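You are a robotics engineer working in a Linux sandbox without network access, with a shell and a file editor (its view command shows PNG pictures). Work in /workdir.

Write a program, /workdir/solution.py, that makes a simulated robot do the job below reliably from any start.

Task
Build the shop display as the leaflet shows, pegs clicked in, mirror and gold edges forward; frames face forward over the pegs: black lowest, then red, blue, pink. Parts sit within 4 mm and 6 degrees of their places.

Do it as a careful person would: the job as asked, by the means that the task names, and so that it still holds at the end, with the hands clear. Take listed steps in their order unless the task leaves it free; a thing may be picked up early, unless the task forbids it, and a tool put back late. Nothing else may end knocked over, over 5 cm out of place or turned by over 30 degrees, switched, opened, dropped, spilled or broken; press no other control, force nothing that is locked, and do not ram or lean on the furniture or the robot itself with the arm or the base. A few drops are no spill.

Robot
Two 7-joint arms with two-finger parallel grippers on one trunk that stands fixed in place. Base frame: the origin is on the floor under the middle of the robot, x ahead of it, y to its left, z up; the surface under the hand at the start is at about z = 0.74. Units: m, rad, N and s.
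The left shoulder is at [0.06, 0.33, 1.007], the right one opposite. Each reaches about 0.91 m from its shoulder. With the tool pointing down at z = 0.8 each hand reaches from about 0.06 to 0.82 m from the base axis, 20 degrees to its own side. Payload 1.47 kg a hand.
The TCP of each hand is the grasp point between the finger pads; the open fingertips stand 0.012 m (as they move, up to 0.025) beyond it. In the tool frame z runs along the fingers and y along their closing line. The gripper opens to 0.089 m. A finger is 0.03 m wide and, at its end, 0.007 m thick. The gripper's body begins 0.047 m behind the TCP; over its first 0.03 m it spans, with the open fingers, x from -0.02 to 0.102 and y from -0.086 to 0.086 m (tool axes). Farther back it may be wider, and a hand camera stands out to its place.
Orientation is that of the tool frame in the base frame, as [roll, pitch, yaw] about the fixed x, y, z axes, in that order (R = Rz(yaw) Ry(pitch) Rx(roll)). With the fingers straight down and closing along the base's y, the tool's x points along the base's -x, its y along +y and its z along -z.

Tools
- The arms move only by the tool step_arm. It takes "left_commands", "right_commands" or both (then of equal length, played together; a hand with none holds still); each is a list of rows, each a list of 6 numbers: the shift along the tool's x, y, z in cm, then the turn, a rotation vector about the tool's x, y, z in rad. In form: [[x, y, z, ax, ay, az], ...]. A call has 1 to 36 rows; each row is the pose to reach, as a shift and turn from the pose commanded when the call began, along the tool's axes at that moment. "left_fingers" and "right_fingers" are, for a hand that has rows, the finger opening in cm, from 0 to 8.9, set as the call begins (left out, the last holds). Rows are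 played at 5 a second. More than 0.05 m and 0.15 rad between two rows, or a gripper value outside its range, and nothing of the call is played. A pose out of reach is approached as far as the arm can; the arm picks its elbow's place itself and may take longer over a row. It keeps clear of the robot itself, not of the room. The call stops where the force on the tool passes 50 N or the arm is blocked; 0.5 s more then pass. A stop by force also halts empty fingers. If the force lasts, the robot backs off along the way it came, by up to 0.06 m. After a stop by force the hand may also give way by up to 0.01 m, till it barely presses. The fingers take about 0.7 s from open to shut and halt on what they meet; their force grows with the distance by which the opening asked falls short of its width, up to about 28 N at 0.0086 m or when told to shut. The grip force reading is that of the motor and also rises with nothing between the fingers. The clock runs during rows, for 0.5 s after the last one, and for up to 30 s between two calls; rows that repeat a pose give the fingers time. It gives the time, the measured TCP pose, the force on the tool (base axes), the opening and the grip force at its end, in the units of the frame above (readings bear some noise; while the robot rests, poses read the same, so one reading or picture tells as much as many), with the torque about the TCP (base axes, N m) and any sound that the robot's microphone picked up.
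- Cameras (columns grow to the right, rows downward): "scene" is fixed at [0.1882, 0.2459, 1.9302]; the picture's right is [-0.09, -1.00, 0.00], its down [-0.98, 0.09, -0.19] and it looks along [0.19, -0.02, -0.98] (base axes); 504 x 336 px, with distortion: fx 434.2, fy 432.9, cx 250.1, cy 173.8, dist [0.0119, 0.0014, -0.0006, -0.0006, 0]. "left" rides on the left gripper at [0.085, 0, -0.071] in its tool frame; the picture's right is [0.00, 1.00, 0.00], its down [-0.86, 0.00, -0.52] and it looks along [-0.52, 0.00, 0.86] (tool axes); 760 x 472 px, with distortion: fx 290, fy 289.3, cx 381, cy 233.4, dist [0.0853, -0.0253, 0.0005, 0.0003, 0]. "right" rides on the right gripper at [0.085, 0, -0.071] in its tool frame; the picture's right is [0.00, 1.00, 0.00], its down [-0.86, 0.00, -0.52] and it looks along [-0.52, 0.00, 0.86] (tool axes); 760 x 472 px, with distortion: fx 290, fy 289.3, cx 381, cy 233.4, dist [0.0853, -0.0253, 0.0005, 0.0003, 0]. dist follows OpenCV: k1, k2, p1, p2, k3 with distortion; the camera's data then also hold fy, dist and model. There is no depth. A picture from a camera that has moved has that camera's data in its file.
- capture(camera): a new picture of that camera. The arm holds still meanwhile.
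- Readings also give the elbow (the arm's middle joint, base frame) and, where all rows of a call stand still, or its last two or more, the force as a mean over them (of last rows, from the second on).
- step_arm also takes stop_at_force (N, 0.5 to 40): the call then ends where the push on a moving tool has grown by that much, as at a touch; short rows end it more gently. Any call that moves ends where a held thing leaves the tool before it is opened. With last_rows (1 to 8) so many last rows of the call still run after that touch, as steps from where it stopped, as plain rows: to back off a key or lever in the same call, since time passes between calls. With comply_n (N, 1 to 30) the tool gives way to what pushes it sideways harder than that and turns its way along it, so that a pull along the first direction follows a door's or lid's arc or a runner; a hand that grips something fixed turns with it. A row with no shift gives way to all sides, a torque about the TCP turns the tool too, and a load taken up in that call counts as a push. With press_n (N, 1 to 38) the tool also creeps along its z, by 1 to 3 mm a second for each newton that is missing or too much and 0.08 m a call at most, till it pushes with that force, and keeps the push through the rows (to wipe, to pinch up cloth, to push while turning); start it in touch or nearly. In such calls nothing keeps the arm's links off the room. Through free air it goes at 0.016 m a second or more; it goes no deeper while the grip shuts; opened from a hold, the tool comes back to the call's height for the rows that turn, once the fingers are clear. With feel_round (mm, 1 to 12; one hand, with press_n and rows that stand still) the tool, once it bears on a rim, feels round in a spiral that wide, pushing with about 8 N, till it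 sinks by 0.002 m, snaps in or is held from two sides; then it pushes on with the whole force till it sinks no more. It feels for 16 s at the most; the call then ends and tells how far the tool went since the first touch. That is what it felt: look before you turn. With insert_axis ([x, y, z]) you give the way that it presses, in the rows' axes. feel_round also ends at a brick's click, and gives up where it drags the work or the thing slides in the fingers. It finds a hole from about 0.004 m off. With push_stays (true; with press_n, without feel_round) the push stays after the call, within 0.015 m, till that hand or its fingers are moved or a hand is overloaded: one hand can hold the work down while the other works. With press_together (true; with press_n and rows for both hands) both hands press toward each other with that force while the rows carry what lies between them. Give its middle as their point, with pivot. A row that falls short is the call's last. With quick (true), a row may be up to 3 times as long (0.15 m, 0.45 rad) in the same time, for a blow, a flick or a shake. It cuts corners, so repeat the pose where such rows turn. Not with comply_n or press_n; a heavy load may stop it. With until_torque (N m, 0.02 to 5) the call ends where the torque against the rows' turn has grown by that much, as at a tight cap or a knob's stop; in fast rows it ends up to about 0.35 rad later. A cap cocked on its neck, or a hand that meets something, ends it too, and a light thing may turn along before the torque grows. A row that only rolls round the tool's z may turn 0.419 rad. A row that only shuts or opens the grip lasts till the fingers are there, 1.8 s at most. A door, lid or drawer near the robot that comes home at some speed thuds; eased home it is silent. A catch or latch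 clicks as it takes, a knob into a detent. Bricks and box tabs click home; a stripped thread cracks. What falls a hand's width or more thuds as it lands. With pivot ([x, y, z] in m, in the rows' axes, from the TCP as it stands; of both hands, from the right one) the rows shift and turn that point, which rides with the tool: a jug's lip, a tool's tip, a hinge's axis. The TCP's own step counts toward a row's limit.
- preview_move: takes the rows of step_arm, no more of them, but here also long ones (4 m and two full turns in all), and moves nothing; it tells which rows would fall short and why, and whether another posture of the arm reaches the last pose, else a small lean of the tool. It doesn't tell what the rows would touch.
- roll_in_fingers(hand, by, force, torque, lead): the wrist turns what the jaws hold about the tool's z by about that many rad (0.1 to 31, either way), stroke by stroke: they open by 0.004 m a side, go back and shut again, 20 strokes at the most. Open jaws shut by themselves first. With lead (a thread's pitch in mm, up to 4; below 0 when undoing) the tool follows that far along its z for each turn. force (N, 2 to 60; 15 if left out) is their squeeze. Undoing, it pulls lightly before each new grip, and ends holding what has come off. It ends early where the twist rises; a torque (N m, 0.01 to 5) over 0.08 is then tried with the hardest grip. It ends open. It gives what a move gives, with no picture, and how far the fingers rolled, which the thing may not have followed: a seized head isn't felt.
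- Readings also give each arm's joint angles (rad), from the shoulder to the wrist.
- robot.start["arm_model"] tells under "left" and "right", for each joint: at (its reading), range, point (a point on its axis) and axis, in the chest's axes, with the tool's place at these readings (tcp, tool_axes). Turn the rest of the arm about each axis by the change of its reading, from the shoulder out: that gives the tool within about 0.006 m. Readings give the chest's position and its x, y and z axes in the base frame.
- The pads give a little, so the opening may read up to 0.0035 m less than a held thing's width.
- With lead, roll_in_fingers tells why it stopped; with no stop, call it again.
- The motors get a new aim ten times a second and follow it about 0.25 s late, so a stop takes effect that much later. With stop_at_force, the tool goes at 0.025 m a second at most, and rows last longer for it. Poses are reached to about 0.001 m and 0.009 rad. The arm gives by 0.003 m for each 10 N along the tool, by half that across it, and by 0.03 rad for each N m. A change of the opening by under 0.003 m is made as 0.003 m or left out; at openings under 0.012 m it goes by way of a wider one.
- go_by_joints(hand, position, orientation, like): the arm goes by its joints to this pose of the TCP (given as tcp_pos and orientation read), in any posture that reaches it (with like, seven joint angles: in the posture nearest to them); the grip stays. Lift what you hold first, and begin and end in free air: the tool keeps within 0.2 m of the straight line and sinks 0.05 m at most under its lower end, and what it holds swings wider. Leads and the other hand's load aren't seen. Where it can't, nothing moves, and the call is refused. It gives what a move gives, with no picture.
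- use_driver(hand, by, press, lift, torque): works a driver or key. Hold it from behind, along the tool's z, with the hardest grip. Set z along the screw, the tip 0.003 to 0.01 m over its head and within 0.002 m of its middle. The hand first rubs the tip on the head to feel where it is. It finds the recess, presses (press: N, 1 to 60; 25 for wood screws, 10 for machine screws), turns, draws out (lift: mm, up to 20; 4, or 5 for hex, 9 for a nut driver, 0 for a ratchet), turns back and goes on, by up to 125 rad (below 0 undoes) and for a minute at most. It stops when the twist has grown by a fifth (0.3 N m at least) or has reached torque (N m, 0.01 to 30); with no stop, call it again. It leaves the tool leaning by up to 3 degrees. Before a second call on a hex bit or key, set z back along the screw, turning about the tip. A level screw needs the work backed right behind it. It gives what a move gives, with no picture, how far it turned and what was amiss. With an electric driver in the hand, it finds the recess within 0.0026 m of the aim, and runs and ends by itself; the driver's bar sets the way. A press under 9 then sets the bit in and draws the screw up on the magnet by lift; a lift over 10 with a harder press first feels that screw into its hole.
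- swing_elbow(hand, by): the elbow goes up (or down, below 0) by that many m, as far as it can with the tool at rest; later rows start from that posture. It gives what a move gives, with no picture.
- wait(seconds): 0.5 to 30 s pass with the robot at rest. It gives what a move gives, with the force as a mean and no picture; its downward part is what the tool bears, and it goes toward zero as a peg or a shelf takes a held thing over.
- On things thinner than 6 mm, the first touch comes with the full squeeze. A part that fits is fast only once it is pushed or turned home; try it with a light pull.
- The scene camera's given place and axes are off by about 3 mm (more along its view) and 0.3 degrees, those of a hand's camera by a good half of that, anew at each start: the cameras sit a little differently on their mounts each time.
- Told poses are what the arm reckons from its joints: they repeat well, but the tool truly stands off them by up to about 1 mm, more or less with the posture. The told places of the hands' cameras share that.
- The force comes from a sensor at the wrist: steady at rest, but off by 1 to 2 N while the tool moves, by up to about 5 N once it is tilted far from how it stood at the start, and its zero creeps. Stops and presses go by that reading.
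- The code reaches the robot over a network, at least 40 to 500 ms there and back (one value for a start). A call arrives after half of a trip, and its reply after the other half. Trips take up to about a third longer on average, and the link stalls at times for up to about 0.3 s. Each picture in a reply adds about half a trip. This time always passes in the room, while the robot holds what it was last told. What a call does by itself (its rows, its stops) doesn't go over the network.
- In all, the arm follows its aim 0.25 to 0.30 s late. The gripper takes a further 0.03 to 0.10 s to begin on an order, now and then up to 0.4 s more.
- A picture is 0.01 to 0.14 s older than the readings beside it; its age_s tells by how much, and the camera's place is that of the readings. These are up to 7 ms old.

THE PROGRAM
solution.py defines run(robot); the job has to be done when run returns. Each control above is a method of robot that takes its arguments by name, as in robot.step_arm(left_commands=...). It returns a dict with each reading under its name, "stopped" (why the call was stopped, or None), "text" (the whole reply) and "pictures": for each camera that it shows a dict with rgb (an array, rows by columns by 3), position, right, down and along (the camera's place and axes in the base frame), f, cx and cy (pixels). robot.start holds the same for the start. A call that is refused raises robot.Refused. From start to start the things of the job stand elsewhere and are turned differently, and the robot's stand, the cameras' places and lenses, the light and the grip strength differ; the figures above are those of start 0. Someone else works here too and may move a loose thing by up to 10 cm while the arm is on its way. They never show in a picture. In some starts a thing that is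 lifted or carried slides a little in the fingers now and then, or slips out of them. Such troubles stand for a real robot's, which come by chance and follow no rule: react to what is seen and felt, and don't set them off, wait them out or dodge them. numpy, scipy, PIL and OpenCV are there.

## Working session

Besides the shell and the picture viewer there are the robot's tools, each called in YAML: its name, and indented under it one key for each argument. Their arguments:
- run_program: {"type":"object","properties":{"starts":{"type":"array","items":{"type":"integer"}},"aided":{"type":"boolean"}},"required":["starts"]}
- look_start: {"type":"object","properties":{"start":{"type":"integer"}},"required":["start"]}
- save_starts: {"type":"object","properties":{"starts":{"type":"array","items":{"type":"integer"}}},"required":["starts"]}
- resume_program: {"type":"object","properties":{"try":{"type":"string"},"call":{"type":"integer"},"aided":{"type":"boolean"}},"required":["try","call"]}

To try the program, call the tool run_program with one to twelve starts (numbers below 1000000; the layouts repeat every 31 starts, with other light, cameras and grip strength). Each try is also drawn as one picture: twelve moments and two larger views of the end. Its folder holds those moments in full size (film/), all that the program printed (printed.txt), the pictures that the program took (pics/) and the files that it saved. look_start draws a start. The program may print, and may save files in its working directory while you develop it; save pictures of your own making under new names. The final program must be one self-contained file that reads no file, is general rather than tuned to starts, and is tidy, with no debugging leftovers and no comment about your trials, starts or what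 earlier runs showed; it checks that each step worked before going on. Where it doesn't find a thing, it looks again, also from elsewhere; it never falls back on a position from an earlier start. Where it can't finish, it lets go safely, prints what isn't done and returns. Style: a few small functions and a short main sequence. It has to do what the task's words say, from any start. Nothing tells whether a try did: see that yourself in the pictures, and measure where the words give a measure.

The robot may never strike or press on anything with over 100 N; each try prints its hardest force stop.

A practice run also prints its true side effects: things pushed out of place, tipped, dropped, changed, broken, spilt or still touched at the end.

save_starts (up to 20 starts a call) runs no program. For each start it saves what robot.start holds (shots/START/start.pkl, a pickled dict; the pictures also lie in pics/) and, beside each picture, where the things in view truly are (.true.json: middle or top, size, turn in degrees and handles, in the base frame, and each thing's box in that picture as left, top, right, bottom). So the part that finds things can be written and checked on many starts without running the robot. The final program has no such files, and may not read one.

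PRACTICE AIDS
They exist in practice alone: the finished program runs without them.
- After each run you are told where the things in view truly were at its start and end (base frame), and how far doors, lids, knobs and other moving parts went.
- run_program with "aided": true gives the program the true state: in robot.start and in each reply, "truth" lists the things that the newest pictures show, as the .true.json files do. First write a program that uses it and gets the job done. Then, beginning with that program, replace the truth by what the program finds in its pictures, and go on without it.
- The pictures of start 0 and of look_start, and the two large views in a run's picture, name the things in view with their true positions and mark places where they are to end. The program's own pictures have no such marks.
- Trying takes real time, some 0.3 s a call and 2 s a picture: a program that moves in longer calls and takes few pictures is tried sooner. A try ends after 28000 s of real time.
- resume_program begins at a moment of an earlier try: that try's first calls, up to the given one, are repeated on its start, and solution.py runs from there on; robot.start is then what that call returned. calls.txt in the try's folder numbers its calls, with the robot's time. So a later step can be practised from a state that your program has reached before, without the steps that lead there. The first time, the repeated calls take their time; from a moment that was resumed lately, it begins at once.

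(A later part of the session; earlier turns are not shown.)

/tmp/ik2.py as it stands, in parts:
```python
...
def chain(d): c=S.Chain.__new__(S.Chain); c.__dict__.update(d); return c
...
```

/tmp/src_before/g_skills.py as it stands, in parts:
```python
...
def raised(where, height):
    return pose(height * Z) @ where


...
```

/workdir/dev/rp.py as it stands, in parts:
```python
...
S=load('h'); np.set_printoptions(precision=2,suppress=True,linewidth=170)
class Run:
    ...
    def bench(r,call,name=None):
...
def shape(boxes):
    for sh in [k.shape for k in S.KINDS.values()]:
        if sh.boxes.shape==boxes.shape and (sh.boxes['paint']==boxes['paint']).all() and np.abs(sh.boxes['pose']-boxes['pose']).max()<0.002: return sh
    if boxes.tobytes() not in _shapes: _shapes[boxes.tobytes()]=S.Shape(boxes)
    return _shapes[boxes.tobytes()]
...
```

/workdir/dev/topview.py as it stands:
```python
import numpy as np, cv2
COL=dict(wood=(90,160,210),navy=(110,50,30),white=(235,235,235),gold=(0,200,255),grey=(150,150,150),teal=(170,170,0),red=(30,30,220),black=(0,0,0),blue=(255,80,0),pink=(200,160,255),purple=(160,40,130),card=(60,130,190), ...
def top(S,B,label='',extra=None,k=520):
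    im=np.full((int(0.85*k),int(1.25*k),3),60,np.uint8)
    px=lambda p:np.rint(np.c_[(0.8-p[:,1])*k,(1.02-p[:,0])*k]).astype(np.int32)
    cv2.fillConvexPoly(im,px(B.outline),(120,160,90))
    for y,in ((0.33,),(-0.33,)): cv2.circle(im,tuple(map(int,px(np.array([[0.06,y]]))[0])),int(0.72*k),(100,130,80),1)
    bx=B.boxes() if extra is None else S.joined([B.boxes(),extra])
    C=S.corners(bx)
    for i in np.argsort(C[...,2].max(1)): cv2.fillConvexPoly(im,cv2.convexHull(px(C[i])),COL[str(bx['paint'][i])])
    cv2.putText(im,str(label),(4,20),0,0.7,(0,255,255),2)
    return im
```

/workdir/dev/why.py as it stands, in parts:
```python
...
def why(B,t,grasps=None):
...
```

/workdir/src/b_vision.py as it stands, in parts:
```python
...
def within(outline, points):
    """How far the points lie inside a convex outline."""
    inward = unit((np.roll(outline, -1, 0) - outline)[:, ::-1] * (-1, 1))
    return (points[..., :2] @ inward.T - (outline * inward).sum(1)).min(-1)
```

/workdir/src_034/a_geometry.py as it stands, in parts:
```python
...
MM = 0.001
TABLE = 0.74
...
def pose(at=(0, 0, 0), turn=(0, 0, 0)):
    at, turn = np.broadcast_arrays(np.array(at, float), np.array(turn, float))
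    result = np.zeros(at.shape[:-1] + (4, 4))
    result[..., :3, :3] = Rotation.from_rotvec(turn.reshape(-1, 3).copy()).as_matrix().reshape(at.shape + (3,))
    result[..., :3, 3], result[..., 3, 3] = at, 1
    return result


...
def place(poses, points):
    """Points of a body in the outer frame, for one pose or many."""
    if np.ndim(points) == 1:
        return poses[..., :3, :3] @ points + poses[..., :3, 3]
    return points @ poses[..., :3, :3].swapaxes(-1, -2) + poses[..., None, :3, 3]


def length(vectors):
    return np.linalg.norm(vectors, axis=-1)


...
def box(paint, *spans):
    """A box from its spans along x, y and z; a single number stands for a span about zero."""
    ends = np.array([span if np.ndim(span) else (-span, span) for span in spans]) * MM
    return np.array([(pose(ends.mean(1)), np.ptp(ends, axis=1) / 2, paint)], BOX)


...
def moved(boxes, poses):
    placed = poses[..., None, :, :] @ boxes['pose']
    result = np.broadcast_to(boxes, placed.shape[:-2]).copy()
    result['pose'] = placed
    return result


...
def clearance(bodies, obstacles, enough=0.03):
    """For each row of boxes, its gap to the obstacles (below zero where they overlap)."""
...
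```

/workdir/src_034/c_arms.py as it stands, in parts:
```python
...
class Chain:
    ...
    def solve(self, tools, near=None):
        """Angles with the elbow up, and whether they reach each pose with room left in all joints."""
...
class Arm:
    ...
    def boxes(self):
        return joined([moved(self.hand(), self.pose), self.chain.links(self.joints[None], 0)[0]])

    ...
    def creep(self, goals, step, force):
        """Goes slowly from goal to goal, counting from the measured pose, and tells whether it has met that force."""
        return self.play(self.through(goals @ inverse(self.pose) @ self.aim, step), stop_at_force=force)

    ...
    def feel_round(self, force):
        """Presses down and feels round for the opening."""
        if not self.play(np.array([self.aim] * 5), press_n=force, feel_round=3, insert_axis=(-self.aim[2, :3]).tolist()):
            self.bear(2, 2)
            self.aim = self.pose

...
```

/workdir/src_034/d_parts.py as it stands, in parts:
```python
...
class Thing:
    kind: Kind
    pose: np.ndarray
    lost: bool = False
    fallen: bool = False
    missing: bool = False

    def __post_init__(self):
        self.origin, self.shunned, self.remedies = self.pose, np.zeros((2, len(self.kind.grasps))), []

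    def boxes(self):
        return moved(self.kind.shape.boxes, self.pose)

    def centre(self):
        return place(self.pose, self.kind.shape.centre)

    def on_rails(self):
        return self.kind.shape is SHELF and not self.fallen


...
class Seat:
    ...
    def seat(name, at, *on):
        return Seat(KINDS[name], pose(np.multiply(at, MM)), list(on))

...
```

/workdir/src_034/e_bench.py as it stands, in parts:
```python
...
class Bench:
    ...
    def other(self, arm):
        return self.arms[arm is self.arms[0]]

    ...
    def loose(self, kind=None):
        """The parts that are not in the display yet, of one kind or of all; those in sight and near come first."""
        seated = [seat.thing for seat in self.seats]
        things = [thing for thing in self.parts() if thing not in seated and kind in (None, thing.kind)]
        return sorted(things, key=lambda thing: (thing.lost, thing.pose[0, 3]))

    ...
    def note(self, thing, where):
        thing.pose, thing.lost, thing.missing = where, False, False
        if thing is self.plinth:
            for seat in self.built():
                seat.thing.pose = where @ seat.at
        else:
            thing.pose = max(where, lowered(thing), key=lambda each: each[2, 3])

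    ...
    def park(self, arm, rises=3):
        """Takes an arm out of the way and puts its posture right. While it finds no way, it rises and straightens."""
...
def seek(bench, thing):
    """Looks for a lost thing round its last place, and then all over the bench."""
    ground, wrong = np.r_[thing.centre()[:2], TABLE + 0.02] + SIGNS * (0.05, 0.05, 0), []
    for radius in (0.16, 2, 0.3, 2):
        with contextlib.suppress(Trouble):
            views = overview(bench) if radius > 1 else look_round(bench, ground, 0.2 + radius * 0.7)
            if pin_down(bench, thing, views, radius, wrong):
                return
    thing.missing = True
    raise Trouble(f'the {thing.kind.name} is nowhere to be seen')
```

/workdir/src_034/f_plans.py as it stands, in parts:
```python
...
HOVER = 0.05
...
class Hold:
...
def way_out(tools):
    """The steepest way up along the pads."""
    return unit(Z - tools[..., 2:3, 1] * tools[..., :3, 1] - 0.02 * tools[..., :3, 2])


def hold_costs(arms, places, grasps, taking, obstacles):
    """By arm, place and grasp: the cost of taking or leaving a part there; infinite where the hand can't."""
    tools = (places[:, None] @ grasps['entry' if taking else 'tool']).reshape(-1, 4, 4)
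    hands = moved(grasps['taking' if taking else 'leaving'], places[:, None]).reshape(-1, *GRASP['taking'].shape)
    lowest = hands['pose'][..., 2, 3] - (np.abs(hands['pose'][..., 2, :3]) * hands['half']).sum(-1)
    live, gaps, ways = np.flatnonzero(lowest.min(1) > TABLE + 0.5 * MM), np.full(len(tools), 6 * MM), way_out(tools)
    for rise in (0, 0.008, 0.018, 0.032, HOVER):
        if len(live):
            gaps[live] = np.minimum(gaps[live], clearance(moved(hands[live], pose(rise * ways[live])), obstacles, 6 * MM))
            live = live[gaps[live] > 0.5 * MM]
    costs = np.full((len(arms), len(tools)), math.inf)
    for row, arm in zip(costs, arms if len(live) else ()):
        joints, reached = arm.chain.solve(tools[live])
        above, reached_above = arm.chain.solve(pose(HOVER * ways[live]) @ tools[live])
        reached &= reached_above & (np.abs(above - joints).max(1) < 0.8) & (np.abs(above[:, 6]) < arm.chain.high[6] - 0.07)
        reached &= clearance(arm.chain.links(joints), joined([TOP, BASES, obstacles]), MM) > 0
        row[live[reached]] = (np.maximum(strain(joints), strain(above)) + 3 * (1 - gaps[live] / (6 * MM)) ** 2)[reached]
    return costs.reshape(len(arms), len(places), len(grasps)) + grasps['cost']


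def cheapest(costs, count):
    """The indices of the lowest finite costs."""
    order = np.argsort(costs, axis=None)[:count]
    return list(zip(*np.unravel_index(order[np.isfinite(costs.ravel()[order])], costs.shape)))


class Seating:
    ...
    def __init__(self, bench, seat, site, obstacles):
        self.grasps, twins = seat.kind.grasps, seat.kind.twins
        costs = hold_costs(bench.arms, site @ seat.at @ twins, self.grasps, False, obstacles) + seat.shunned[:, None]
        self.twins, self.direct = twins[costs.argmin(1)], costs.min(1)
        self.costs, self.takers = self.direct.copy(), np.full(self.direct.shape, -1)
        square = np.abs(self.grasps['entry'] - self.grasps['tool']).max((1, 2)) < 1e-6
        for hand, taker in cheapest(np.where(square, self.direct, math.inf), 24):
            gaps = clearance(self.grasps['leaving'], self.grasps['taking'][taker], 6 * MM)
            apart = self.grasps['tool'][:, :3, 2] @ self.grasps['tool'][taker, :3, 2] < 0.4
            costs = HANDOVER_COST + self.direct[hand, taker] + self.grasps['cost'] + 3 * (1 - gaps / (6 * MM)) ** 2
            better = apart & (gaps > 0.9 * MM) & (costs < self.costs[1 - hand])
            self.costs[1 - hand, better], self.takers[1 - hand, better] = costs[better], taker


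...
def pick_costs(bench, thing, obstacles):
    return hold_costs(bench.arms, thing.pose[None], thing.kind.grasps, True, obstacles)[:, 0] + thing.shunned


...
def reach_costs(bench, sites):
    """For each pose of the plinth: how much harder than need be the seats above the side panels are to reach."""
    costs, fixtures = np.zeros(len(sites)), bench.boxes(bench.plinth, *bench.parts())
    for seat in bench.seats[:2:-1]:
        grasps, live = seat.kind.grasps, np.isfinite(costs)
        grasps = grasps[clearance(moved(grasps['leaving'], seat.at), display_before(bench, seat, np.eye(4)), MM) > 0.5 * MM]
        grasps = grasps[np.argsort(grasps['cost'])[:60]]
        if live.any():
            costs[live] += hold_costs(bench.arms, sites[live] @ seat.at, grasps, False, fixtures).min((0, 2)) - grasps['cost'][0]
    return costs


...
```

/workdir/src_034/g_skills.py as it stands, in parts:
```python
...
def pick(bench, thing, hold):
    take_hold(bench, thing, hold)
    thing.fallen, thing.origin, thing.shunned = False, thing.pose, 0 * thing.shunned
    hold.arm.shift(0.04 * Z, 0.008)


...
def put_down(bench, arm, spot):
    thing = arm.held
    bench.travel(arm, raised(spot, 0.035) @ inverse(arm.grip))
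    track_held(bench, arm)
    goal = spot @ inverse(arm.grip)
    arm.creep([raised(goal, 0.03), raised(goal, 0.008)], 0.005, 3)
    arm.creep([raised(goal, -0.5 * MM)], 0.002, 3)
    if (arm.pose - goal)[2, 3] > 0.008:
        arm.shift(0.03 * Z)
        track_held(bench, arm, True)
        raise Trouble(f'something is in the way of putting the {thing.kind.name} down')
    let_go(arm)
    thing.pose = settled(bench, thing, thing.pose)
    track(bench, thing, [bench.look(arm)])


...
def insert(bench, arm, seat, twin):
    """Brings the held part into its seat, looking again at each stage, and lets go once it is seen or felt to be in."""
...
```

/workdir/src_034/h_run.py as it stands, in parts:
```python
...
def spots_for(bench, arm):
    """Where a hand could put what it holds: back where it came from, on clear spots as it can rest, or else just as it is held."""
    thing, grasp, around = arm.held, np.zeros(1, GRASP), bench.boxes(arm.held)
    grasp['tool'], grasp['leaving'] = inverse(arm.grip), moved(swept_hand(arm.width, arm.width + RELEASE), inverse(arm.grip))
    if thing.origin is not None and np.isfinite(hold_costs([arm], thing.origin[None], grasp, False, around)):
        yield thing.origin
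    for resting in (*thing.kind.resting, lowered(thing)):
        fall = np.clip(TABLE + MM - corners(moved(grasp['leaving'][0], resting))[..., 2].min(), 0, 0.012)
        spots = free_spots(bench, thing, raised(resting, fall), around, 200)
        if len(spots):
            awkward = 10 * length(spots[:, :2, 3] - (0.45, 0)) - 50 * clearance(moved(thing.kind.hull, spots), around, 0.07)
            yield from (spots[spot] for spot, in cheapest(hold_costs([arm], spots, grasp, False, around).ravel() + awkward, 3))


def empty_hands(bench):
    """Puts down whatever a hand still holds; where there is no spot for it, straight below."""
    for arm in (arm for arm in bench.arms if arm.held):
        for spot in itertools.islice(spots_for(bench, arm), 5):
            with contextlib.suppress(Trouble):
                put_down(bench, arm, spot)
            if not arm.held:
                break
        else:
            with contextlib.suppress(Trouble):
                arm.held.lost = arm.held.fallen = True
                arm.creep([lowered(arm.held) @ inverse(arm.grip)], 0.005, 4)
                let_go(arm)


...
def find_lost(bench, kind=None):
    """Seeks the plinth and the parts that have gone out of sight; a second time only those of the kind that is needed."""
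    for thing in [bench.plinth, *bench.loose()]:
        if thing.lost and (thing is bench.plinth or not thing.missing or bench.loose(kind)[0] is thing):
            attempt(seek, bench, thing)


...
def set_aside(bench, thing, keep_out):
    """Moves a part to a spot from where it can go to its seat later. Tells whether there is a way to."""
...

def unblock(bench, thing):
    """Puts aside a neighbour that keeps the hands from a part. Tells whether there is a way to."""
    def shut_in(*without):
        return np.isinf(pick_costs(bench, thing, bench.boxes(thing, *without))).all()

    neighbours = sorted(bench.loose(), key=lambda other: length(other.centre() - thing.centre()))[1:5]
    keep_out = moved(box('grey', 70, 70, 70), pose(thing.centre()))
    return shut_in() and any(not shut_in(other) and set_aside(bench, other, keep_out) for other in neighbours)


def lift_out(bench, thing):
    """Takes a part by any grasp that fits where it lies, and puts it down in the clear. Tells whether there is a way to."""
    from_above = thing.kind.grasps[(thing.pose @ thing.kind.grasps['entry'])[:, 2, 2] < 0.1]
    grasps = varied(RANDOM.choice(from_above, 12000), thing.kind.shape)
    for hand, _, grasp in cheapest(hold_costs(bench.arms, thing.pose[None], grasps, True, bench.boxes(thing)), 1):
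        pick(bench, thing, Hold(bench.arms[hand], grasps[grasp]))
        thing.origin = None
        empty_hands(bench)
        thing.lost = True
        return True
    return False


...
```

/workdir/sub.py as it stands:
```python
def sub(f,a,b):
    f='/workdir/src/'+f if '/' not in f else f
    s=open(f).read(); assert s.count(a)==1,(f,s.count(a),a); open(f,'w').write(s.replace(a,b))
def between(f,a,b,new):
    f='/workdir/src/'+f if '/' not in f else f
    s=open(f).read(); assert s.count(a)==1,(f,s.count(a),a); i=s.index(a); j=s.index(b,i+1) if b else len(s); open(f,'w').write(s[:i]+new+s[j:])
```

```bash
cd /workdir; cat dev/dry.py; cat dev/fb.py; cat dev/why.py; cat sub.py
```

```text
# dry run: exact kinematics, perception that confirms what is believed
import sys; sys.path.insert(0,'/workdir'); sys.path.insert(0,'/workdir/dev')
L=list(map(int,sys.argv[1:])); sys.argv=['x']; from off import *; import traceback,re
from scipy.spatial.transform import Rotation
class Mock:
    Refused=KeyError
    def __init__(m,B): m.B=B; m.t=0; m.pics=0; m.next_width=None; m.state={a.side:[a.aim.copy(),a.joints.copy(),0.089] for a in B.arms}; m.bear=False
    def reply(m,text=''):
        r=dict(stopped=None,text=text)
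        for s,(T,q,w) in m.state.items(): r.update({s+'_tcp_pos':T[:3,3],s+'_orientation':Rotation.from_matrix(T[:3,:3]).as_euler('xyz'),s+'_joint angles':q,s+'_gripper_width':w,s+'_force':np.zeros(3),s+'_moment':np.zeros(3)})
        return r
    def go_by_joints(m,hand,position,orientation,like): m.state[hand][1]=np.array(like); m.t+=3; LOG.append('go'); return m.reply()
    def step_arm(m,**k):
        text=''
        for a in m.B.arms:
            rows=k.get(a.side+'_commands')
            if rows is None: continue
            st=m.state[a.side]; rows=np.array(rows); P=st[0]@S.pose(rows[:,:3]/100,rows[:,3:]); assert len(rows)<=36
            d,an=S.offset(np.r_[st[0][None],P[:-1]],P); assert d.max()<0.0501 and an.max()<0.1501,(d.max(),an.max())
            Q=a.chain.track(st[1],P); bad=((Q<a.chain.low-0.15-[0,0,0,.4,0,0,.07])|(Q>a.chain.high+0.15+np.eye(7)[6]*.07)).any(1)|(S.offset(a.chain.forward(Q)[0],P)[0]>0.003)
            n=bad.argmax() if bad.any() else len(P)
            if bad.any(): text='out of reach'; LOG.append('REACH'+str(Q[n].round(2))+f'{n}/{len(P)} {S.offset(a.chain.forward(Q)[0],P)[0][n]*1000:.0f}mm '+'>'.join(f.name for f in traceback.extract_stack()[-7:-2]))
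            if n: st[0],st[1]=P[n-1],Q[n-1]
            m.t+=n*0.2+0.8
            f=k.get(a.side+'_fingers')
            if f is not None: st[2]=f/100 if f>0 else m.next_width if m.next_width else st[2] if a.held else 0
        return m.reply(text)
def bear(arm,force,rounds): arm.robot.t+=1.6; arm.clicks+=force>15
S.Arm.bear=bear
LOG=[]
fh=S.find_hole
def find_hole(arm,kind,home,along,step): S.touch_down(arm,home,0.0075); arm.robot.t+=4; return True
S.find_hole=find_hole
ci=S.click_in
def click_in(arm,top): ci(arm,top); return True
S.click_in=click_in
pd=S.plan_drag
def plan_drag(B,t):
    p=pd(B,t)
    if p: LOG.append(p[0].side[0]+str((S.inverse(t.pose)[:3,:3]@p[2]*1000).round())+str((S.place(S.inverse(t.pose),S.place(p[1],0.024*S.Z))*1000).round())+str(p[1][:3,2].round(1))); t.pose=S.pose(p[2])@t.pose
    return None if not p else p
def drag(B,t): return bool(plan_drag(B,t))
S.drag=drag
import warnings; warnings.simplefilter('ignore')
S.glass_side=lambda where,views,others:where
S.measure=lambda bench,thing,guess,views:S.Fit(guess,90,100)
rt=S.Arm.route
def route(arm,goal,obs):
    r=rt(arm,goal,obs)
    if r is None: LOG.append('noroute')
    return r
S.Arm.route=route
def note(name):
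    f=getattr(S,name)
    def g(*a):
        t=[x for x in a if isinstance(x,(S.Thing,S.Seat))]; LOG.append(dict(set_aside='ASIDE:',unblock='UNBLOCK:',draw_display='DRAW',put_down='put',hand_over='H',insert='',seek='SEEK:',drag='DRAG:',lift_out='LIFT:')[name]+(t[0].kind.name[:3] if t else ''))
        if name=='draw_display': B=a[0]; LOG[-1]+=str(((B.site-B.plinth.pose)[:2,3]*1000).round())+f'{np.degrees(S.turn_of(B.site@S.inverse(B.plinth.pose))[2]):.0f}'
        return f(*a)
    setattr(S,name,g)
for n in 'set_aside unblock draw_display put_down hand_over insert drag lift_out'.split(): note(n)
co=S.close_on
def close_on(arm,thing,grasp):
    arm.robot.next_width=grasp['width']
    try: co(arm,thing,grasp)
    finally: arm.robot.next_width=None
S.close_on=close_on
def look(B,arm): arm.robot.pics+=1; return types.SimpleNamespace(camera=arm.pose@arm.mount)
S.Bench.look=look; S.overview=lambda B:[]; S.survey=lambda B,v:None
S.refit=lambda shape,views,others,starts,play,roam:S.Fit(starts[0],90,100); S.fit=lambda shape,views,others,start,play,**k:S.Fit(start,90,100)
def seek(B,t):
    if t.remedies and t.remedies[-1].__name__=='g': t.lost=False; LOG.append('seek'); return
    sp=S.free_spots(B,t,t.kind.resting[0],B.boxes(t),50); t.pose=sp[np.argmin(sp[:,0,3]+abs(sp[:,1,3]))]; t.lost=False; LOG.append('SEEK:'+t.kind.name[:3])
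S.seek=seek; S.print=lambda *a:LOG.append('['+' '.join(map(str,a))+']')
Bench=S.Bench
for s in L:
    S.Bench=Bench; B=scene(s); m=Mock(B); LOG.clear(); t0=time.time()
    for a in B.arms: a.robot=m
    class F:
        park=Bench.park
        def __new__(c,r): return B
    S.Bench=F
    try: S.run(m)
    except Exception: traceback.print_exc()
    line=' '.join(LOG).replace('the hands can not get at the','noget').replace('there is no way to put the','noput')
    for _ in range(3): line=re.sub(r'((?:\S+ ){1,12}?)\1+',lambda m:m[1]+'*'+str(len(m[0])//len(m[1]))+' ',line)
    print(f'{s:2d}',line.replace('[the display is built]','OK')[:600],f'robot {m.t:.0f}s pics {m.pics} cpu {time.time()-t0:.0f}s',flush=True)
from fe import *
def render(B,t,eye,W=300,H=220,f=420):
    c=t.centre(); z=S.unit(c-eye); x=S.unit(np.cross(z,S.Z)); y=np.cross(z,x)
    u,v=np.meshgrid(np.arange(W)-W/2,np.arange(H)-H/2); rays=(u.ravel()[:,None]*x+v.ravel()[:,None]*y)/f+z
    others=B.boxes(t); others=others[S.length(others['pose'][:,:3,3]-c)-S.length(others['half'])<0.2]
    boxes=S.joined([S.TOP,others,t.boxes()]); col=dict(table=(90,160,120),wood=(200,150,90),shade=(30,30,30),navy=(60,60,120),white=(235,235,235),gold=(230,190,30),grey=(150,150,150),glass=(90,110,120),teal=(0,160,160),red=(220,30,30),black=(20,20,20),blue=(30,70,240),pink=(250,160,190),purple=(130,40,160),card=(190,130,60))
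    C=np.array([col[p] for p in boxes['paint']],float); C[-len(t.boxes()):]=(255,0,255)
    im=[]
    for part in np.array_split(rays,12):
        far,k,n=S.cast(eye,part,boxes); im.append(C[k]*(0.65+0.35*(n@S.unit(np.array([-.4,.3,.9]))))[:,None])
    return np.concatenate(im).reshape(H,W,3).astype(np.uint8)[...,::-1].copy()
def sheet(ids,out='view/a.png',cols=6):
    ims,labels=[],[]
    for i in ids:
        B,t=case(i); c=t.centre(); side=np.sign((c-B.plinth.pose[:3,3])[1])
        ims.append(render(B,t,c+(-0.16,0.05*side,0.33),250,190,380)); labels.append(f'{i}')
    mont(ims,cols,out,labels=labels)
if __name__=='__main__':
    bad=pickle.load(open('/workdir/dev/bad.pk','rb'))
    ids=[i for i in bad if any(w in case(i)[1].kind.name for w in sys.argv[1].split(','))]
    sheet(ids[::max(1,len(ids)//30)][:30])
from rp import *
from topview import top
def why(B,t,grasps=None):
    g=t.kind.grasps if grasps is None else grasps; obst=B.boxes(t)
    tools=t.pose@g['entry']; hands=S.moved(g['taking'],t.pose)
    lowest=(hands['pose'][...,2,3]-(np.abs(hands['pose'][...,2,:3])*hands['half']).sum(-1)).min(1)
    ok1=lowest>S.TABLE+0.0005; gap=S.clearance(hands,obst,0.006); ok2=ok1&(gap>0.0005)
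    r=[a.chain.solve(tools)[1] for a in B.arms]
    c=S.hold_costs(B.arms,t.pose[None],g,True,obst)[:,0]
    print(t.kind.name,'c',t.centre()*1000,'axes x',t.pose[:3,0],'y',t.pose[:3,1],'z',t.pose[:3,2])
    print('  n',len(g),'above table',ok1.sum(),'clear',ok2.sum(),'reach',[(x&ok2).sum() for x in r],'final',np.isfinite(c).sum(1),'min',c.min(1))
    return c
CASES=[('025_1',176,'mirror'),('025_6',144,'mirror'),('025_9',120,'mirror'),('025_17',92,'mirror'),('025_22',118,'mirror'),('025_25',178,'header'),('025_6',164,'name plate')]
def case(n,c,k):
    B=Run(n).bench(c,'bring'); return B,[t for t in B.things if t.kind.name==k][0]
if __name__=='__main__':
    ims=[]
    for n,c,k in CASES:
        B,t=case(n,c,k); print(n,end=' '); why(B,t); ims.append(top(S,B,n+k))
    mont(ims,3,'view/a.png')
def sub(f,a,b):
    f='/workdir/src/'+f if '/' not in f else f
    s=open(f).read(); assert s.count(a)==1,(f,s.count(a),a); open(f,'w').write(s.replace(a,b))
def between(f,a,b,new):
    f='/workdir/src/'+f if '/' not in f else f
    s=open(f).read(); assert s.count(a)==1,(f,s.count(a),a); i=s.index(a); j=s.index(b,i+1) if b else len(s); open(f,'w').write(s[:i]+new+s[j:])
```

```bash
cd /workdir; grep -nE "TROUBLE|GAVE|dislodge|drag|draw|seek|bring" runs/034_start127/log.txt | head -50; cat > /tmp/t1.py <<'E'
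import sys; sys.path.insert(0,'/workdir/dev')
from why import *
r=Run('034_127')
for call in (173,200,230):
    B=r.bench(call,'bring')
    for t in B.loose():
        if t.kind.name=='peg' and t.fallen:
            why(B,t)
            for o in sorted(B.loose(),key=lambda o:S.length(o.centre()-t.centre()))[1:5]:
                print('   without',o.kind.name,o.centre()*1000,S.pick_costs(B,t,B.boxes(t,o)).min(1),'its pick',S.pick_costs(B,o,B.boxes(o)).min(1))
E
OMP_NUM_THREADS=1 python /tmp/t1.py
```

```text
144:   116 #35      TROUBLE the peg is not where it was
169:   154 #44       TROUBLE the peg slipped out of the fingers
171:   154 #44   seek peg@(840 -16 746)
217:   175 #52  bring seat side panel (78 9 8)
304:   229 #69  bring seat side panel (-78 9 8)
398:   274 #90   draw_display 
399:   274 #90    draw plinth@(711 147 750) (588 124 740) yaw -89.9 tilt 0.0
429:   315 #100 bring seat shelf (0 -77 42)
517:   351 #119 bring seat shelf (0 -27 70)
605:   384 #138 bring seat shelf (0 23 98)
693:   417 #157 bring seat shelf (0 73 126)
773:   447 #173 bring seat peg (0 -88 42)
776:   447 #173  dislodge peg@(850 -18 747)
781:   447 #173   drag peg@(850 -18 747)
783:   447 #173   TROUBLE the hands can not get at the peg
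785:   447 #173 seek peg@(850 -18 747)
826:   509 #182 bring seat peg (0 -88 42)
829:   509 #182  dislodge peg@(850 -19 746)
834:   509 #182   drag peg@(850 -19 746)
836:   509 #182   TROUBLE the hands can not get at the peg
838:   509 #182 seek peg@(850 -19 746)
877:   564 #190 bring seat peg (0 -88 42)
978:   658 #229 bring seat peg (0 -38 70)
1075:   752 #265 bring seat peg (0 12 98)
1181:   854 #306 bring seat peg (0 62 126)
1184:   854 #306  dislodge peg@(850 -18 747)
1189:   854 #306   drag peg@(850 -18 747)
1191:   854 #306   TROUBLE the hands can not get at the peg
1193:   854 #306 seek peg@(850 -18 747)
1236:   911 #316 bring seat peg (0 62 126)
1239:   911 #316  dislodge peg@(850 -18 746)
1244:   911 #316   drag peg@(850 -18 746)
1246:   911 #316   TROUBLE the hands can not get at the peg
1248:   911 #316 seek peg@(850 -18 746)
1287:   966 #324 bring seat peg (0 62 126)
1290:   966 #324  dislodge peg@(850 -17 746)
1295:   966 #324   drag peg@(850 -17 746)
1297:   966 #324   TROUBLE the hands can not get at the peg
1299:   966 #324 seek peg@(850 -17 746)
1340:  1024 #333 bring seat peg (0 62 126)
1343:  1024 #333  dislodge peg@(850 -18 746)
1348:  1024 #333   drag peg@(850 -18 746)
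1350:  1024 #333   TROUBLE the hands can not get at the peg
1352:  1024 #333 seek peg@(850 -18 746)
1395:  1084 #343 bring seat peg (0 62 126)
1398:  1084 #343  dislodge peg@(850 -18 746)
1403:  1084 #343   drag peg@(850 -18 746)
1405:  1084 #343   TROUBLE the hands can not get at the peg
1407:  1084 #343 seek peg@(850 -18 746)
1452:  1149 #354 bring seat peg (0 62 126)
peg c [850.37 -18.47 746.58] axes x [-0.95  0.31 -0.  ] y [-0. -0.  1.] z [0.31 0.95 0.  ]
  n 910 above table 862 clear 80 reach [np.int64(0), np.int64(0)] final [0 0] min [inf inf]
   without blue frame [864.01 -95.5  762.85] [inf inf] its pick [ inf 3.85]
   without mirror [695.25 -19.8  800.  ] [inf inf] its pick [0.47 0.47]
   without name plate [697.34 -91.72 763.  ] [inf inf] its pick [1.07 0.99]
   without peg [ 725.46 -210.09  746.32] [inf inf] its pick [4.1 0. ]
peg c [850.15 -17.74 746.7 ] axes x [-0.94  0.35  0.  ] y [0.02 0.06 1.  ] z [ 0.35  0.94 -0.07]
  n 910 above table 467 clear 38 reach [np.int64(0), np.int64(0)] final [0 0] min [inf inf]
   without blue frame [864.01 -95.5  762.85] [inf inf] its pick [ inf 3.85]
   without mirror [695.25 -19.8  800.  ] [inf inf] its pick [0.47 0.47]
   without name plate [697.34 -91.72 763.  ] [inf inf] its pick [1.07 0.99]
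   without peg [ 725.46 -210.09  746.32] [inf inf] its pick [4.1 0. ]
peg c [850.15 -17.74 746.7 ] axes x [-0.94  0.35  0.  ] y [0.02 0.06 1.  ] z [ 0.35  0.94 -0.07]
  n 910 above table 467 clear 38 reach [np.int64(0), np.int64(0)] final [0 0] min [inf inf]
   without blue frame [864.01 -95.5  762.85] [inf inf] its pick [ inf 3.85]
   without mirror [695.25 -19.8  800.  ] [inf inf] its pick [0.26 0.26]
   without name plate [697.34 -91.72 763.  ] [inf inf] its pick [1.07 0.99]
   without peg [ 725.46 -210.09  746.32] [inf inf] its pick [4.1 0. ]
```

```bash
cd /workdir; cat > /tmp/t1.py <<'E'
import sys; sys.path.insert(0,'/workdir/dev')
from why import *
r=Run('034_127')
B=r.bench(173,'bring')
t=[t for t in B.loose() if t.kind.name=='peg' and t.fallen][0]
g=t.kind.grasps; tools=t.pose@g['entry']
hands=S.moved(g['taking'],t.pose)
lowest=(hands['pose'][...,2,3]-(np.abs(hands['pose'][...,2,:3])*hands['half']).sum(-1)).min(1)
for a in B.arms:
    q,ok=a.chain.solve(tools); q2,ok2=a.chain.solve(S.pose(0.05*S.way_out(tools))@tools)
    print(a.side,ok.sum(),(ok&ok2).sum(),(ok&ok2&(lowest>S.TABLE+0.0005)).sum())
    for k in np.flatnonzero(ok&(lowest>S.TABLE+0.0005))[:12]:
        print('  ',k,tools[k,:3,2],ok2[k],q[k,3].round(2),{o.kind.name:round(1000*S.clearance(hands[k][None],o.boxes(),0.02)[0],1) for o in B.things if o is not t and S.clearance(hands[k][None],o.boxes(),0.02)[0]<0.003})
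m=[o for o in B.things if o.kind.name=='mirror'][0]
for o in B.things: print(o.kind.name,o.centre()*1000,np.degrees(np.arctan2(o.pose[1,0],o.pose[0,0])).round())
print(B.outline)
cv2.imwrite('view/a.png',top(S,B,'x'))
E
OMP_NUM_THREADS=1 python /tmp/t1.py
```

```text
left 8 8 5
   75 [ 0.67 -0.22 -0.71] True 0.72 {'mirror': np.float64(-34.2), 'side panel': np.float64(-14.3), 'blue frame': np.float64(-4.7)}
   79 [ 0.82 -0.27 -0.5 ] True 0.86 {'mirror rack': np.float64(1.7), 'mirror': np.float64(-36.2), 'side panel': np.float64(-32.3), 'blue frame': np.float64(-3.0)}
   93 [ 0.86  0.06 -0.5 ] True 0.77 {'mirror rack': np.float64(1.7), 'mirror': np.float64(-48.9), 'blue frame': np.float64(-3.5)}
   103 [ 0.54 -0.46 -0.71] True 0.56 {'mirror': np.float64(-24.7), 'side panel': np.float64(-13.7), 'blue frame': np.float64(2.2)}
   107 [ 0.66 -0.56 -0.5 ] True 0.71 {'mirror': np.float64(-31.3), 'side panel': np.float64(-13.7), 'blue frame': np.float64(2.7)}
right 10 10 5
   61 [ 0.46  0.54 -0.71] True 0.62 {'mirror': np.float64(-19.2), 'blue frame': np.float64(-12.5)}
   65 [ 0.56  0.66 -0.5 ] True 0.82 {'mirror rack': np.float64(1.7), 'mirror': np.float64(-17.4), 'name plate': np.float64(-13.8), 'blue frame': np.float64(-9.7)}
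   79 [ 0.82 -0.27 -0.5 ] True 0.63 {'mirror rack': np.float64(1.7), 'mirror': np.float64(-36.2), 'side panel': np.float64(-32.3), 'blue frame': np.float64(-3.0)}
   89 [ 0.71  0.05 -0.71] True 0.86 {'mirror': np.float64(-48.9), 'blue frame': np.float64(-4.1)}
   93 [ 0.86  0.06 -0.5 ] True 1.03 {'mirror rack': np.float64(1.7), 'mirror': np.float64(-48.9), 'blue frame': np.float64(-3.5)}
plinth [598.08 126.12 750.13] -92.0
mirror rack [646.34 -58.19 748.5 ] 2.0
mirror [695.25 -19.8  800.  ] 2.0
name plate [697.34 -91.72 763.  ] 2.0
panel rack [676.   312.57 748.5 ] -93.0
side panel [609.92 203.73 823.15] -92.0
side panel [604.21  47.84 823.13] -92.0
rails [605.14 494.5  746.  ] -99.0
shelf [521.13 128.94 784.62] -92.0
shelf [571.09 127.11 812.63] -92.0
shelf [621.05 125.27 840.64] -92.0
shelf [671.01 123.44 868.65] -92.0
leaflet [957.45 473.03 870.97] -85.0
dish [487.38 352.78 747.5 ] -178.0
carton [1057.84 -376.28  785.  ] 86.0
header [ 651.9 -242.8  760. ] 76.0
black frame [ 452.6  -127.    762.85] -68.0
red frame [ 532.1  -231.11  762.85] -91.0
blue frame [864.01 -95.5  762.85] -97.0
pink frame [ 581.54 -206.42  762.85] -106.0
peg [ 725.46 -210.09  746.32] 42.0
peg [513.53 258.   746.28] 40.0
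peg [850.37 -18.47 746.58] 162.0
peg [ 584.07 -338.77  746.28] 169.0
[[ 1.13  0.26]
 [ 1.12  0.84]
 [ 1.1   0.85]
 [ 0.93  0.85]
 [ 0.44  0.84]
 [ 0.44  0.78]
 [ 0.44 -0.54]
 [ 0.44 -0.55]
 [ 1.08 -0.55]
 [ 1.12 -0.54]
 [ 1.13  0.12]]
```

```bash
cd /workdir; python dev/lg.py 034_132 575 612 3 | cut -c1-220 | head -70
```

```text
575    =  (639 -55 790) yaw 4.0 tilt 0.8
575   TROUBLE something is in the way of putting the mirror down
575  put_down left (433 65 741) yaw 95.5 tilt 0.8
575   park right
575   move left (433 63 874) yaw 96.0 tilt 135.9 step l n=22  -> (433.4 62.3 873.4) F(-1.1 -2.0 -1.7) w4.1 
576   track_held left
577    fit share 0.66 of 53 moved (0.2 0.2 0.1) (0 -0.1 -0.1)
577    fit share 0.68 of 53 moved (0.2 0.5 0.5) (0.1 -0.1 -0.1) =  (434 65 776) yaw 95.5 tilt 0.6
578   step l n=6 saf=3 -> (432.1 62.8 846.7) F(-0.8 -1.9 -1.7) w4.1
579   step l n=5 saf=3 -> (432.4 62.5 842.4) F(-0.8 -2.3 -0.8) M(0.30 -0.13 -0.15) w4.1 STOP5 touch
579   let_go left step l n=2 fingers=1.1 -> (432.3 62.5 842.4) F(-0.8 -2.0 -0.6) w10.9 step l n=5  -> (431.4 62.0 892.7) F(-1.1 -1.7 -1.1) w10.9
582   track mirror@(433 66 801) 0.60 of 59 moved (1.2 -0.4 0) (0 -0.1 0.2) =  (434 65 745) yaw 95.8 tilt 0.6
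582 bring seat mirror (0 109 124)
582  best_plan mirror@(434 65 801) = plan 1.9 left grasp at(0 0 88) z(0.37 0.00 -0.93) x(-0.93 0.00 -0.37) w4
582  take_hold mirror@(434 65 801) left grasp at(0 0 88) z(0.37 0.00 -0.93) x(-0.93 0.00 -0.37) w4
582   park right
582   move left (435 59 897) yaw -84.2 tilt 158.6 0.016 step l n=31  -> (434.6 59.1 897.2) F(-0.5 -1.2 -0.4) w10.9  step l n=2 fingers=1.6 -> (434.5 59.0 897.2) F(-0.5 -1.0 -0.3) w16.0
585   track mirror@(434 65 801) 0.76 of 46 moved (-2.0 -1.1 0) (0 0 -0.4) =  (432 64 745) yaw 95.5 tilt 0.6
586   step l n=11 saf=6 -> (433.1 59.0 846.8) F(-0.4 -1.1 -0.2) w16.0
587   track mirror@(432 64 801) 0.50 of 32 moved (0.3 -5.1 -0.1) (0 0 0.1) =  (432 59 745) yaw 95.5 tilt 0.6
588   step l n=2 saf=6 -> (433.1 53.8 847.0) F(-0.2 -1.0 -0.2) w16.0
588   close_on left mirror@(432 59 801) step l n=2 fingers=0 -> (433.3 53.8 846.9) F(0.3 -0.8 -0.2) w4.1 step l n=6  -> (432.7 53.8 887.4) F(-0.7 -1.6 -1.3) w4.1
590  insert left seat mirror (0 109 124) 
590   park right
590   move left (720 110 1026) yaw 87.3 tilt 158.0
590    TROUBLE the left hand found no way
590   move left (720 110 1106) yaw 87.3 tilt 158.0
590    TROUBLE the left hand found no way
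590   park left
590    move left (450 360 1200) yaw -48.9 tilt 180.0
591   move left (720 110 1026) yaw 87.3 tilt 158.0
591    TROUBLE the left hand found no way
591 empty_hands
591  put_down left (432 59 745) yaw 95.5 tilt 0.6
591   park right
591   move left (433 54 882) yaw -84.5 tilt 158.6 step l n=15  -> (432.6 53.5 881.6) F(-0.3 -0.9 -1.2) w4.1 
592   track_held left
593    fit share 0.50 of 30 moved (-0.5 0 0) (0.1 -0.7 -0.1)
593    fit share 0.69 of 33 moved (-0.6 -0.1 -4.3) (0.3 -0.6 0)
593    look_at 0.256
595    0.65 of 125 moved (-0.9 5.9 -2.1) (0.9 -0.7 0.0)
595    park right =  (432 65 777) yaw 95.6 tilt 0.7
597   step l n=7 saf=3 -> (435.2 49.0 857.1) F(-0.4 -1.1 -1.1) w4.1
598   step l n=5 saf=3 -> (434.3 49.1 849.1) F(-0.3 -1.2 -1.0) w4.1
598   let_go left step l n=2 fingers=1.1 -> (434.3 49.1 849.1) F(-0.3 -1.0 0.1) w10.9 step l n=5  -> (435.1 48.5 899.4) F(-0.3 -0.8 -0.5) w10.9
601   track mirror@(432 60 801) 0.73 of 48 moved (-0.6 -1.0 0) (0 0 -0.2) =  (431 58 745) yaw 95.5 tilt 0.7
601 bring seat mirror (0 109 124)
601  best_plan mirror@(431 59 801) = plan 3.0 left grasp at(0 0 88) z(0.37 0.00 -0.93) x(0.93 0.00 0.37) w4
601  take_hold mirror@(431 59 801) left grasp at(0 0 88) z(0.37 0.00 -0.93) x(0.93 0.00 0.37) w4
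601   park right
601   move left (432 53 897) yaw 95.3 tilt 158.6 0.016 step l n=31  -> (431.9 52.4 896.9) F(-0.7 -1.3 0.1) w10.9  step l n=2 fingers=1.6 -> (432.2 52.5 897.3) F(-0.6 -0.9 -0.3) w16.0
604   track mirror@(431 59 801) 0.70 of 32 moved (1.0 1.2 0.0) (0 0 0.1) =  (432 59 745) yaw 95.6 tilt 0.7
605   step l n=11 saf=6 -> (433.3 54.6 846.6) F(-0.5 -1.0 -0.1) w16.0
606   track mirror@(432 60 801) 0.69 of 30 moved (0.2 0.3 0.1) (0 0 -0.1) =  (432 60 745) yaw 95.5 tilt 0.7
606   close_on left mirror@(432 60 801) step l n=2 fingers=0 -> (433.2 54.4 846.8) F(-0.5 -1.0 -0.1) w4.1 step l n=6  -> (433.5 53.9 886.4) F(-0.5 -0.8 -1.4) w4.1
608  insert left seat mirror (0 109 124) 
608   park right
608   move left (720 111 1026) yaw -92.7 tilt 158.0
608    TROUBLE the left hand found no way
608   move left (720 111 1106) yaw -92.7 tilt 158.0
608    TROUBLE the left hand found no way
608   park left
608    move left (450 360 1200) yaw 120.8 tilt 180.0
609   move left (720 111 1026) yaw -92.7 tilt 158.0
609    TROUBLE the left hand found no way
609 empty_hands
609  put_down left (432 60 745) yaw 95.5 tilt 0.7
609   park right
609   move left (433 54 882) yaw 95.3 tilt 158.6 step l n=15  -> (433.3 53.9 881.5) F(-0.4 -0.9 -1.4) w4.1 
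610   track_held left
```

```bash
cd /workdir; cat > /tmp/e1.py <<'E'
from sub import *
between('h_run.py','def unblock(bench, thing):','def lift_out(bench, thing):','''def take_past(bench, thing, neighbour):
    """Has one hand hold a neighbour up while the other puts a part in the clear. Tells whether there is a way to."""
    costs = pick_costs(bench, neighbour, bench.boxes(neighbour))[..., None] + pick_costs(bench, thing, bench.boxes(thing, neighbour))[::-1, None]
    for hand, first, second in cheapest(costs, 1):
        pick(bench, neighbour, Hold(bench.arms[hand], neighbour.kind.grasps[first]))
        bench.park(bench.arms[hand])
        put_in_the_clear(bench, thing, Hold(bench.arms[1 - hand], thing.kind.grasps[second]))
        return True
    return False


def blockers(bench, thing):
    """The smallest groups of neighbours without which the hands could get at a part."""
    neighbours = sorted(bench.loose(), key=lambda other: length(other.centre() - thing.centre()))[1:6]
    for count in range(3):
        groups = [group for group in itertools.combinations(neighbours, count) if np.isfinite(pick_costs(bench, thing, bench.boxes(thing, *group))).any()]
        if groups:
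            return groups
    return []


def unblock(bench, thing):
    """Gets a neighbour out of the way that keeps the hands from a part. Tells whether there is a way to."""
    groups, keep_out = blockers(bench, thing), moved(box('grey', 70, 70, 70), pose(thing.centre()))
    return (any(set_aside(bench, other, keep_out) for other in dict.fromkeys(itertools.chain(*groups)))
            or any(take_past(bench, thing, *group) for group in groups if len(group) == 1))


''')
sub('h_run.py','''        pick(bench, thing, Hold(bench.arms[hand], grasps[grasp]))
        thing.origin = None
        empty_hands(bench)
        thing.lost = True
        return True''','''        put_in_the_clear(bench, thing, Hold(bench.arms[hand], grasps[grasp]))
        return True''')
sub('h_run.py','def take_past(','''def put_in_the_clear(bench, thing, hold):
    pick(bench, thing, hold)
    thing.origin = None
    empty_hands(bench)
    thing.lost = True


def take_past(''')
sub('h_run.py','''    """Puts down whatever a hand still holds; where there is no spot for it, straight below."""
    for arm in (arm for arm in bench.arms if arm.held):''','''    """Puts down whatever the hands still hold, the lower one first; where there is no spot for it, straight below."""
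    for arm in (arm for arm in sorted(bench.arms, key=lambda arm: arm.pose[2, 3]) if arm.held):''')
sub('h_run.py','''            awkward = 10 * length(spots[:, :2, 3] - (0.45, 0)) - 50 * clearance(moved(thing.kind.hull, spots), around, 0.07)
''','''            awkward = 10 * length(spots[:, :2, 3] - (0.45, 0)) - 50 * clearance(moved(thing.kind.hull, spots), around, 0.07)
            points = place(spots, thing.kind.shape.corners)
            awkward += 100 * np.maximum(0, 0.05 + points[..., 2] - TABLE - within(bench.outline, points)).max(1)
''')
sub('h_run.py','''    """Seeks the plinth and the parts that have gone out of sight; a second time only those of the kind that is needed."""
    for thing in [bench.plinth, *bench.loose()]:
        if thing.lost and (thing is bench.plinth or not thing.missing or bench.loose(kind)[0] is thing):''','''    """Seeks the plinth and the parts that have gone out of sight; after a failed search only those that are needed."""
    for thing in [bench.plinth, *bench.loose()]:
        if thing.lost and thing.missing < (4 if thing is bench.plinth or bench.loose(kind)[0] is thing else 1):''')
sub('e_bench.py','    thing.missing = True\n','    thing.missing += 1\n')
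sub('e_bench.py','thing.pose, thing.lost, thing.missing = where, False, False','thing.pose, thing.lost, thing.missing = where, False, 0')
sub('d_parts.py','    missing: bool = False\n','    missing: int = 0  # How many searches for it have failed in a row.\n')
sub('g_skills.py','''    arm.creep([raised(goal, -0.5 * MM)], 0.002, 3)
    if (arm.pose - goal)[2, 3] > 0.008:''','''    arm.creep([raised(goal, -0.5 * MM)], 0.002, 3)
    if spot is thing.origin and thing.kind.push and 0.008 < (arm.pose - goal)[2, 3] < 0.016:
        arm.feel_round(thing.kind.push)
    if (arm.pose - goal)[2, 3] > 0.008:''')
sub('f_plans.py','def hold_costs(arms, places, grasps, taking, obstacles):\n    """By arm, place and grasp: the cost of taking or leaving a part there; infinite where the hand can\'t."""',
 'def hold_costs(arms, places, grasps, taking, obstacles, depth=0):\n    """By arm, place and grasp: the cost of taking a part there or leaving it, sunk so deep (mm); infinite where the hand can\'t."""')
sub('f_plans.py','arm.chain.solve(pose(HOVER * ways[live]) @ tools[live])','arm.chain.solve(pose(max(HOVER, (depth + 32) * MM) * ways[live]) @ tools[live])')
sub('f_plans.py','self.grasps, False, obstacles) + seat.shunned','self.grasps, False, obstacles, seat.kind.depth) + seat.shunned')
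sub('f_plans.py','grasps, False, fixtures).min((0, 2))','grasps, False, fixtures, seat.kind.depth).min((0, 2))')
E
PYTHONPATH=/workdir python /tmp/e1.py; grep -n "def within" -A12 src/*.py; cat dev/dv.py | head -30; cat dev/off.py | head -40
```

```text
src/b_vision.py:349:def within(outline, points):
src/b_vision.py-350-    """How far the points lie inside a convex outline."""
src/b_vision.py-351-    inward = unit((np.roll(outline, -1, 0) - outline)[:, ::-1] * (-1, 1))
src/b_vision.py-352-    return (points[..., :2] @ inward.T - (outline * inward).sum(1)).min(-1)
# offline planner test with perfect perception
import sys; sys.path.insert(0,'/workdir')
from dv import *; from truth import things; import time,pickle
S=load('h'); np.set_printoptions(precision=2,suppress=True,linewidth=170)
def scene(s):
    class R: start=pickle.load(open(f'/workdir/shots/{s}/start.pkl','rb'))
    B=S.Bench(R); B.outline,L=pickle.load(open(f'/workdir/view/sv{s}.pkl','rb'))
    kinds={**S.KINDS,**{k.name:k for g in S.STOCK for k,_ in g}}
    B.things=[S.Thing(kinds[n],p,l) for n,p,l in L]; B.seats[0].thing=next(t for t in B.things if t.kind.name=='plinth')
    TT=[true_pose(S,t) for t in things(s)]
    for t in B.things:
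        if t.lost:
            key=[k for k in('header','frame','peg') if k in t.kind.name]
            for kk,_,T in TT:
                if [kk]==key and min(np.linalg.norm(o.centre()-S.place(T,t.kind.shape.centre)) for o in B.things if not o.lost and key[0] in o.kind.name or o is B.things[0])>0.016:
                    t.pose=S.settled(B,t,T); t.lost=False; break
    for a in B.arms: a.aim=a.pose=a.rest(); a.joints=a.chain.solve(a.aim[None])[0][0]
    return B
def desc(t,p):
    g=p.first.grasp; z=(t.pose@g['entry'])[2,2]
    return f"{p.first.arm.side[0]}{'~' if abs(g['entry']-g['tool']).max()>1e-6 else ''}{np.degrees(np.arccos(np.clip(-z,-1,1))):.0f}"+('A' if p.spot is not None else 'H' if p.second else '')+f":{p.cost:.0f}"
if __name__=='__main__':
  for s in map(int,sys.argv[1:]):
    B=scene(s); line=f'{s:2d}'; t0=time.time()
    for seat in B.seats[1:]:
        C=sorted([t for t in B.loose() if t.kind is seat.kind],key=lambda t:(t.lost,t.pose[0,3])); out=''
        st=S.Seating(B,seat,B.boxes(*C)); t=C[0]
        for k in range(3):
            for t in C:
                p=S.Plan() if t.lost else S.best_plan(B,t,st)
                if p.first: break
            else:
                t=C[0]; free=np.isfinite(S.pick_costs(B,t,S.box('grey',1,1,1))).any()
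                out+='?' if t.lost else 'SEAT!' if np.isinf(st.costs).all() else 'PLAN!' if np.isfinite(S.pick_costs(B,t,B.boxes(t))).any() else 'BLOCK!' if free else 'FAR!'; break
            out+=desc(t,p)+'>'*(p.spot is not None)
            if p.spot is None: break
            t.pose=p.spot; C=[t]
        seat.thing=t; t.lost=False; B.note(B.plinth,B.plinth.pose); line+=f' {seat.kind.name[:2].upper()} {out}'
    print(line,f'{time.time()-t0:.0f}s',flush=True)cat: dev/dv.py: No such file or directory
```

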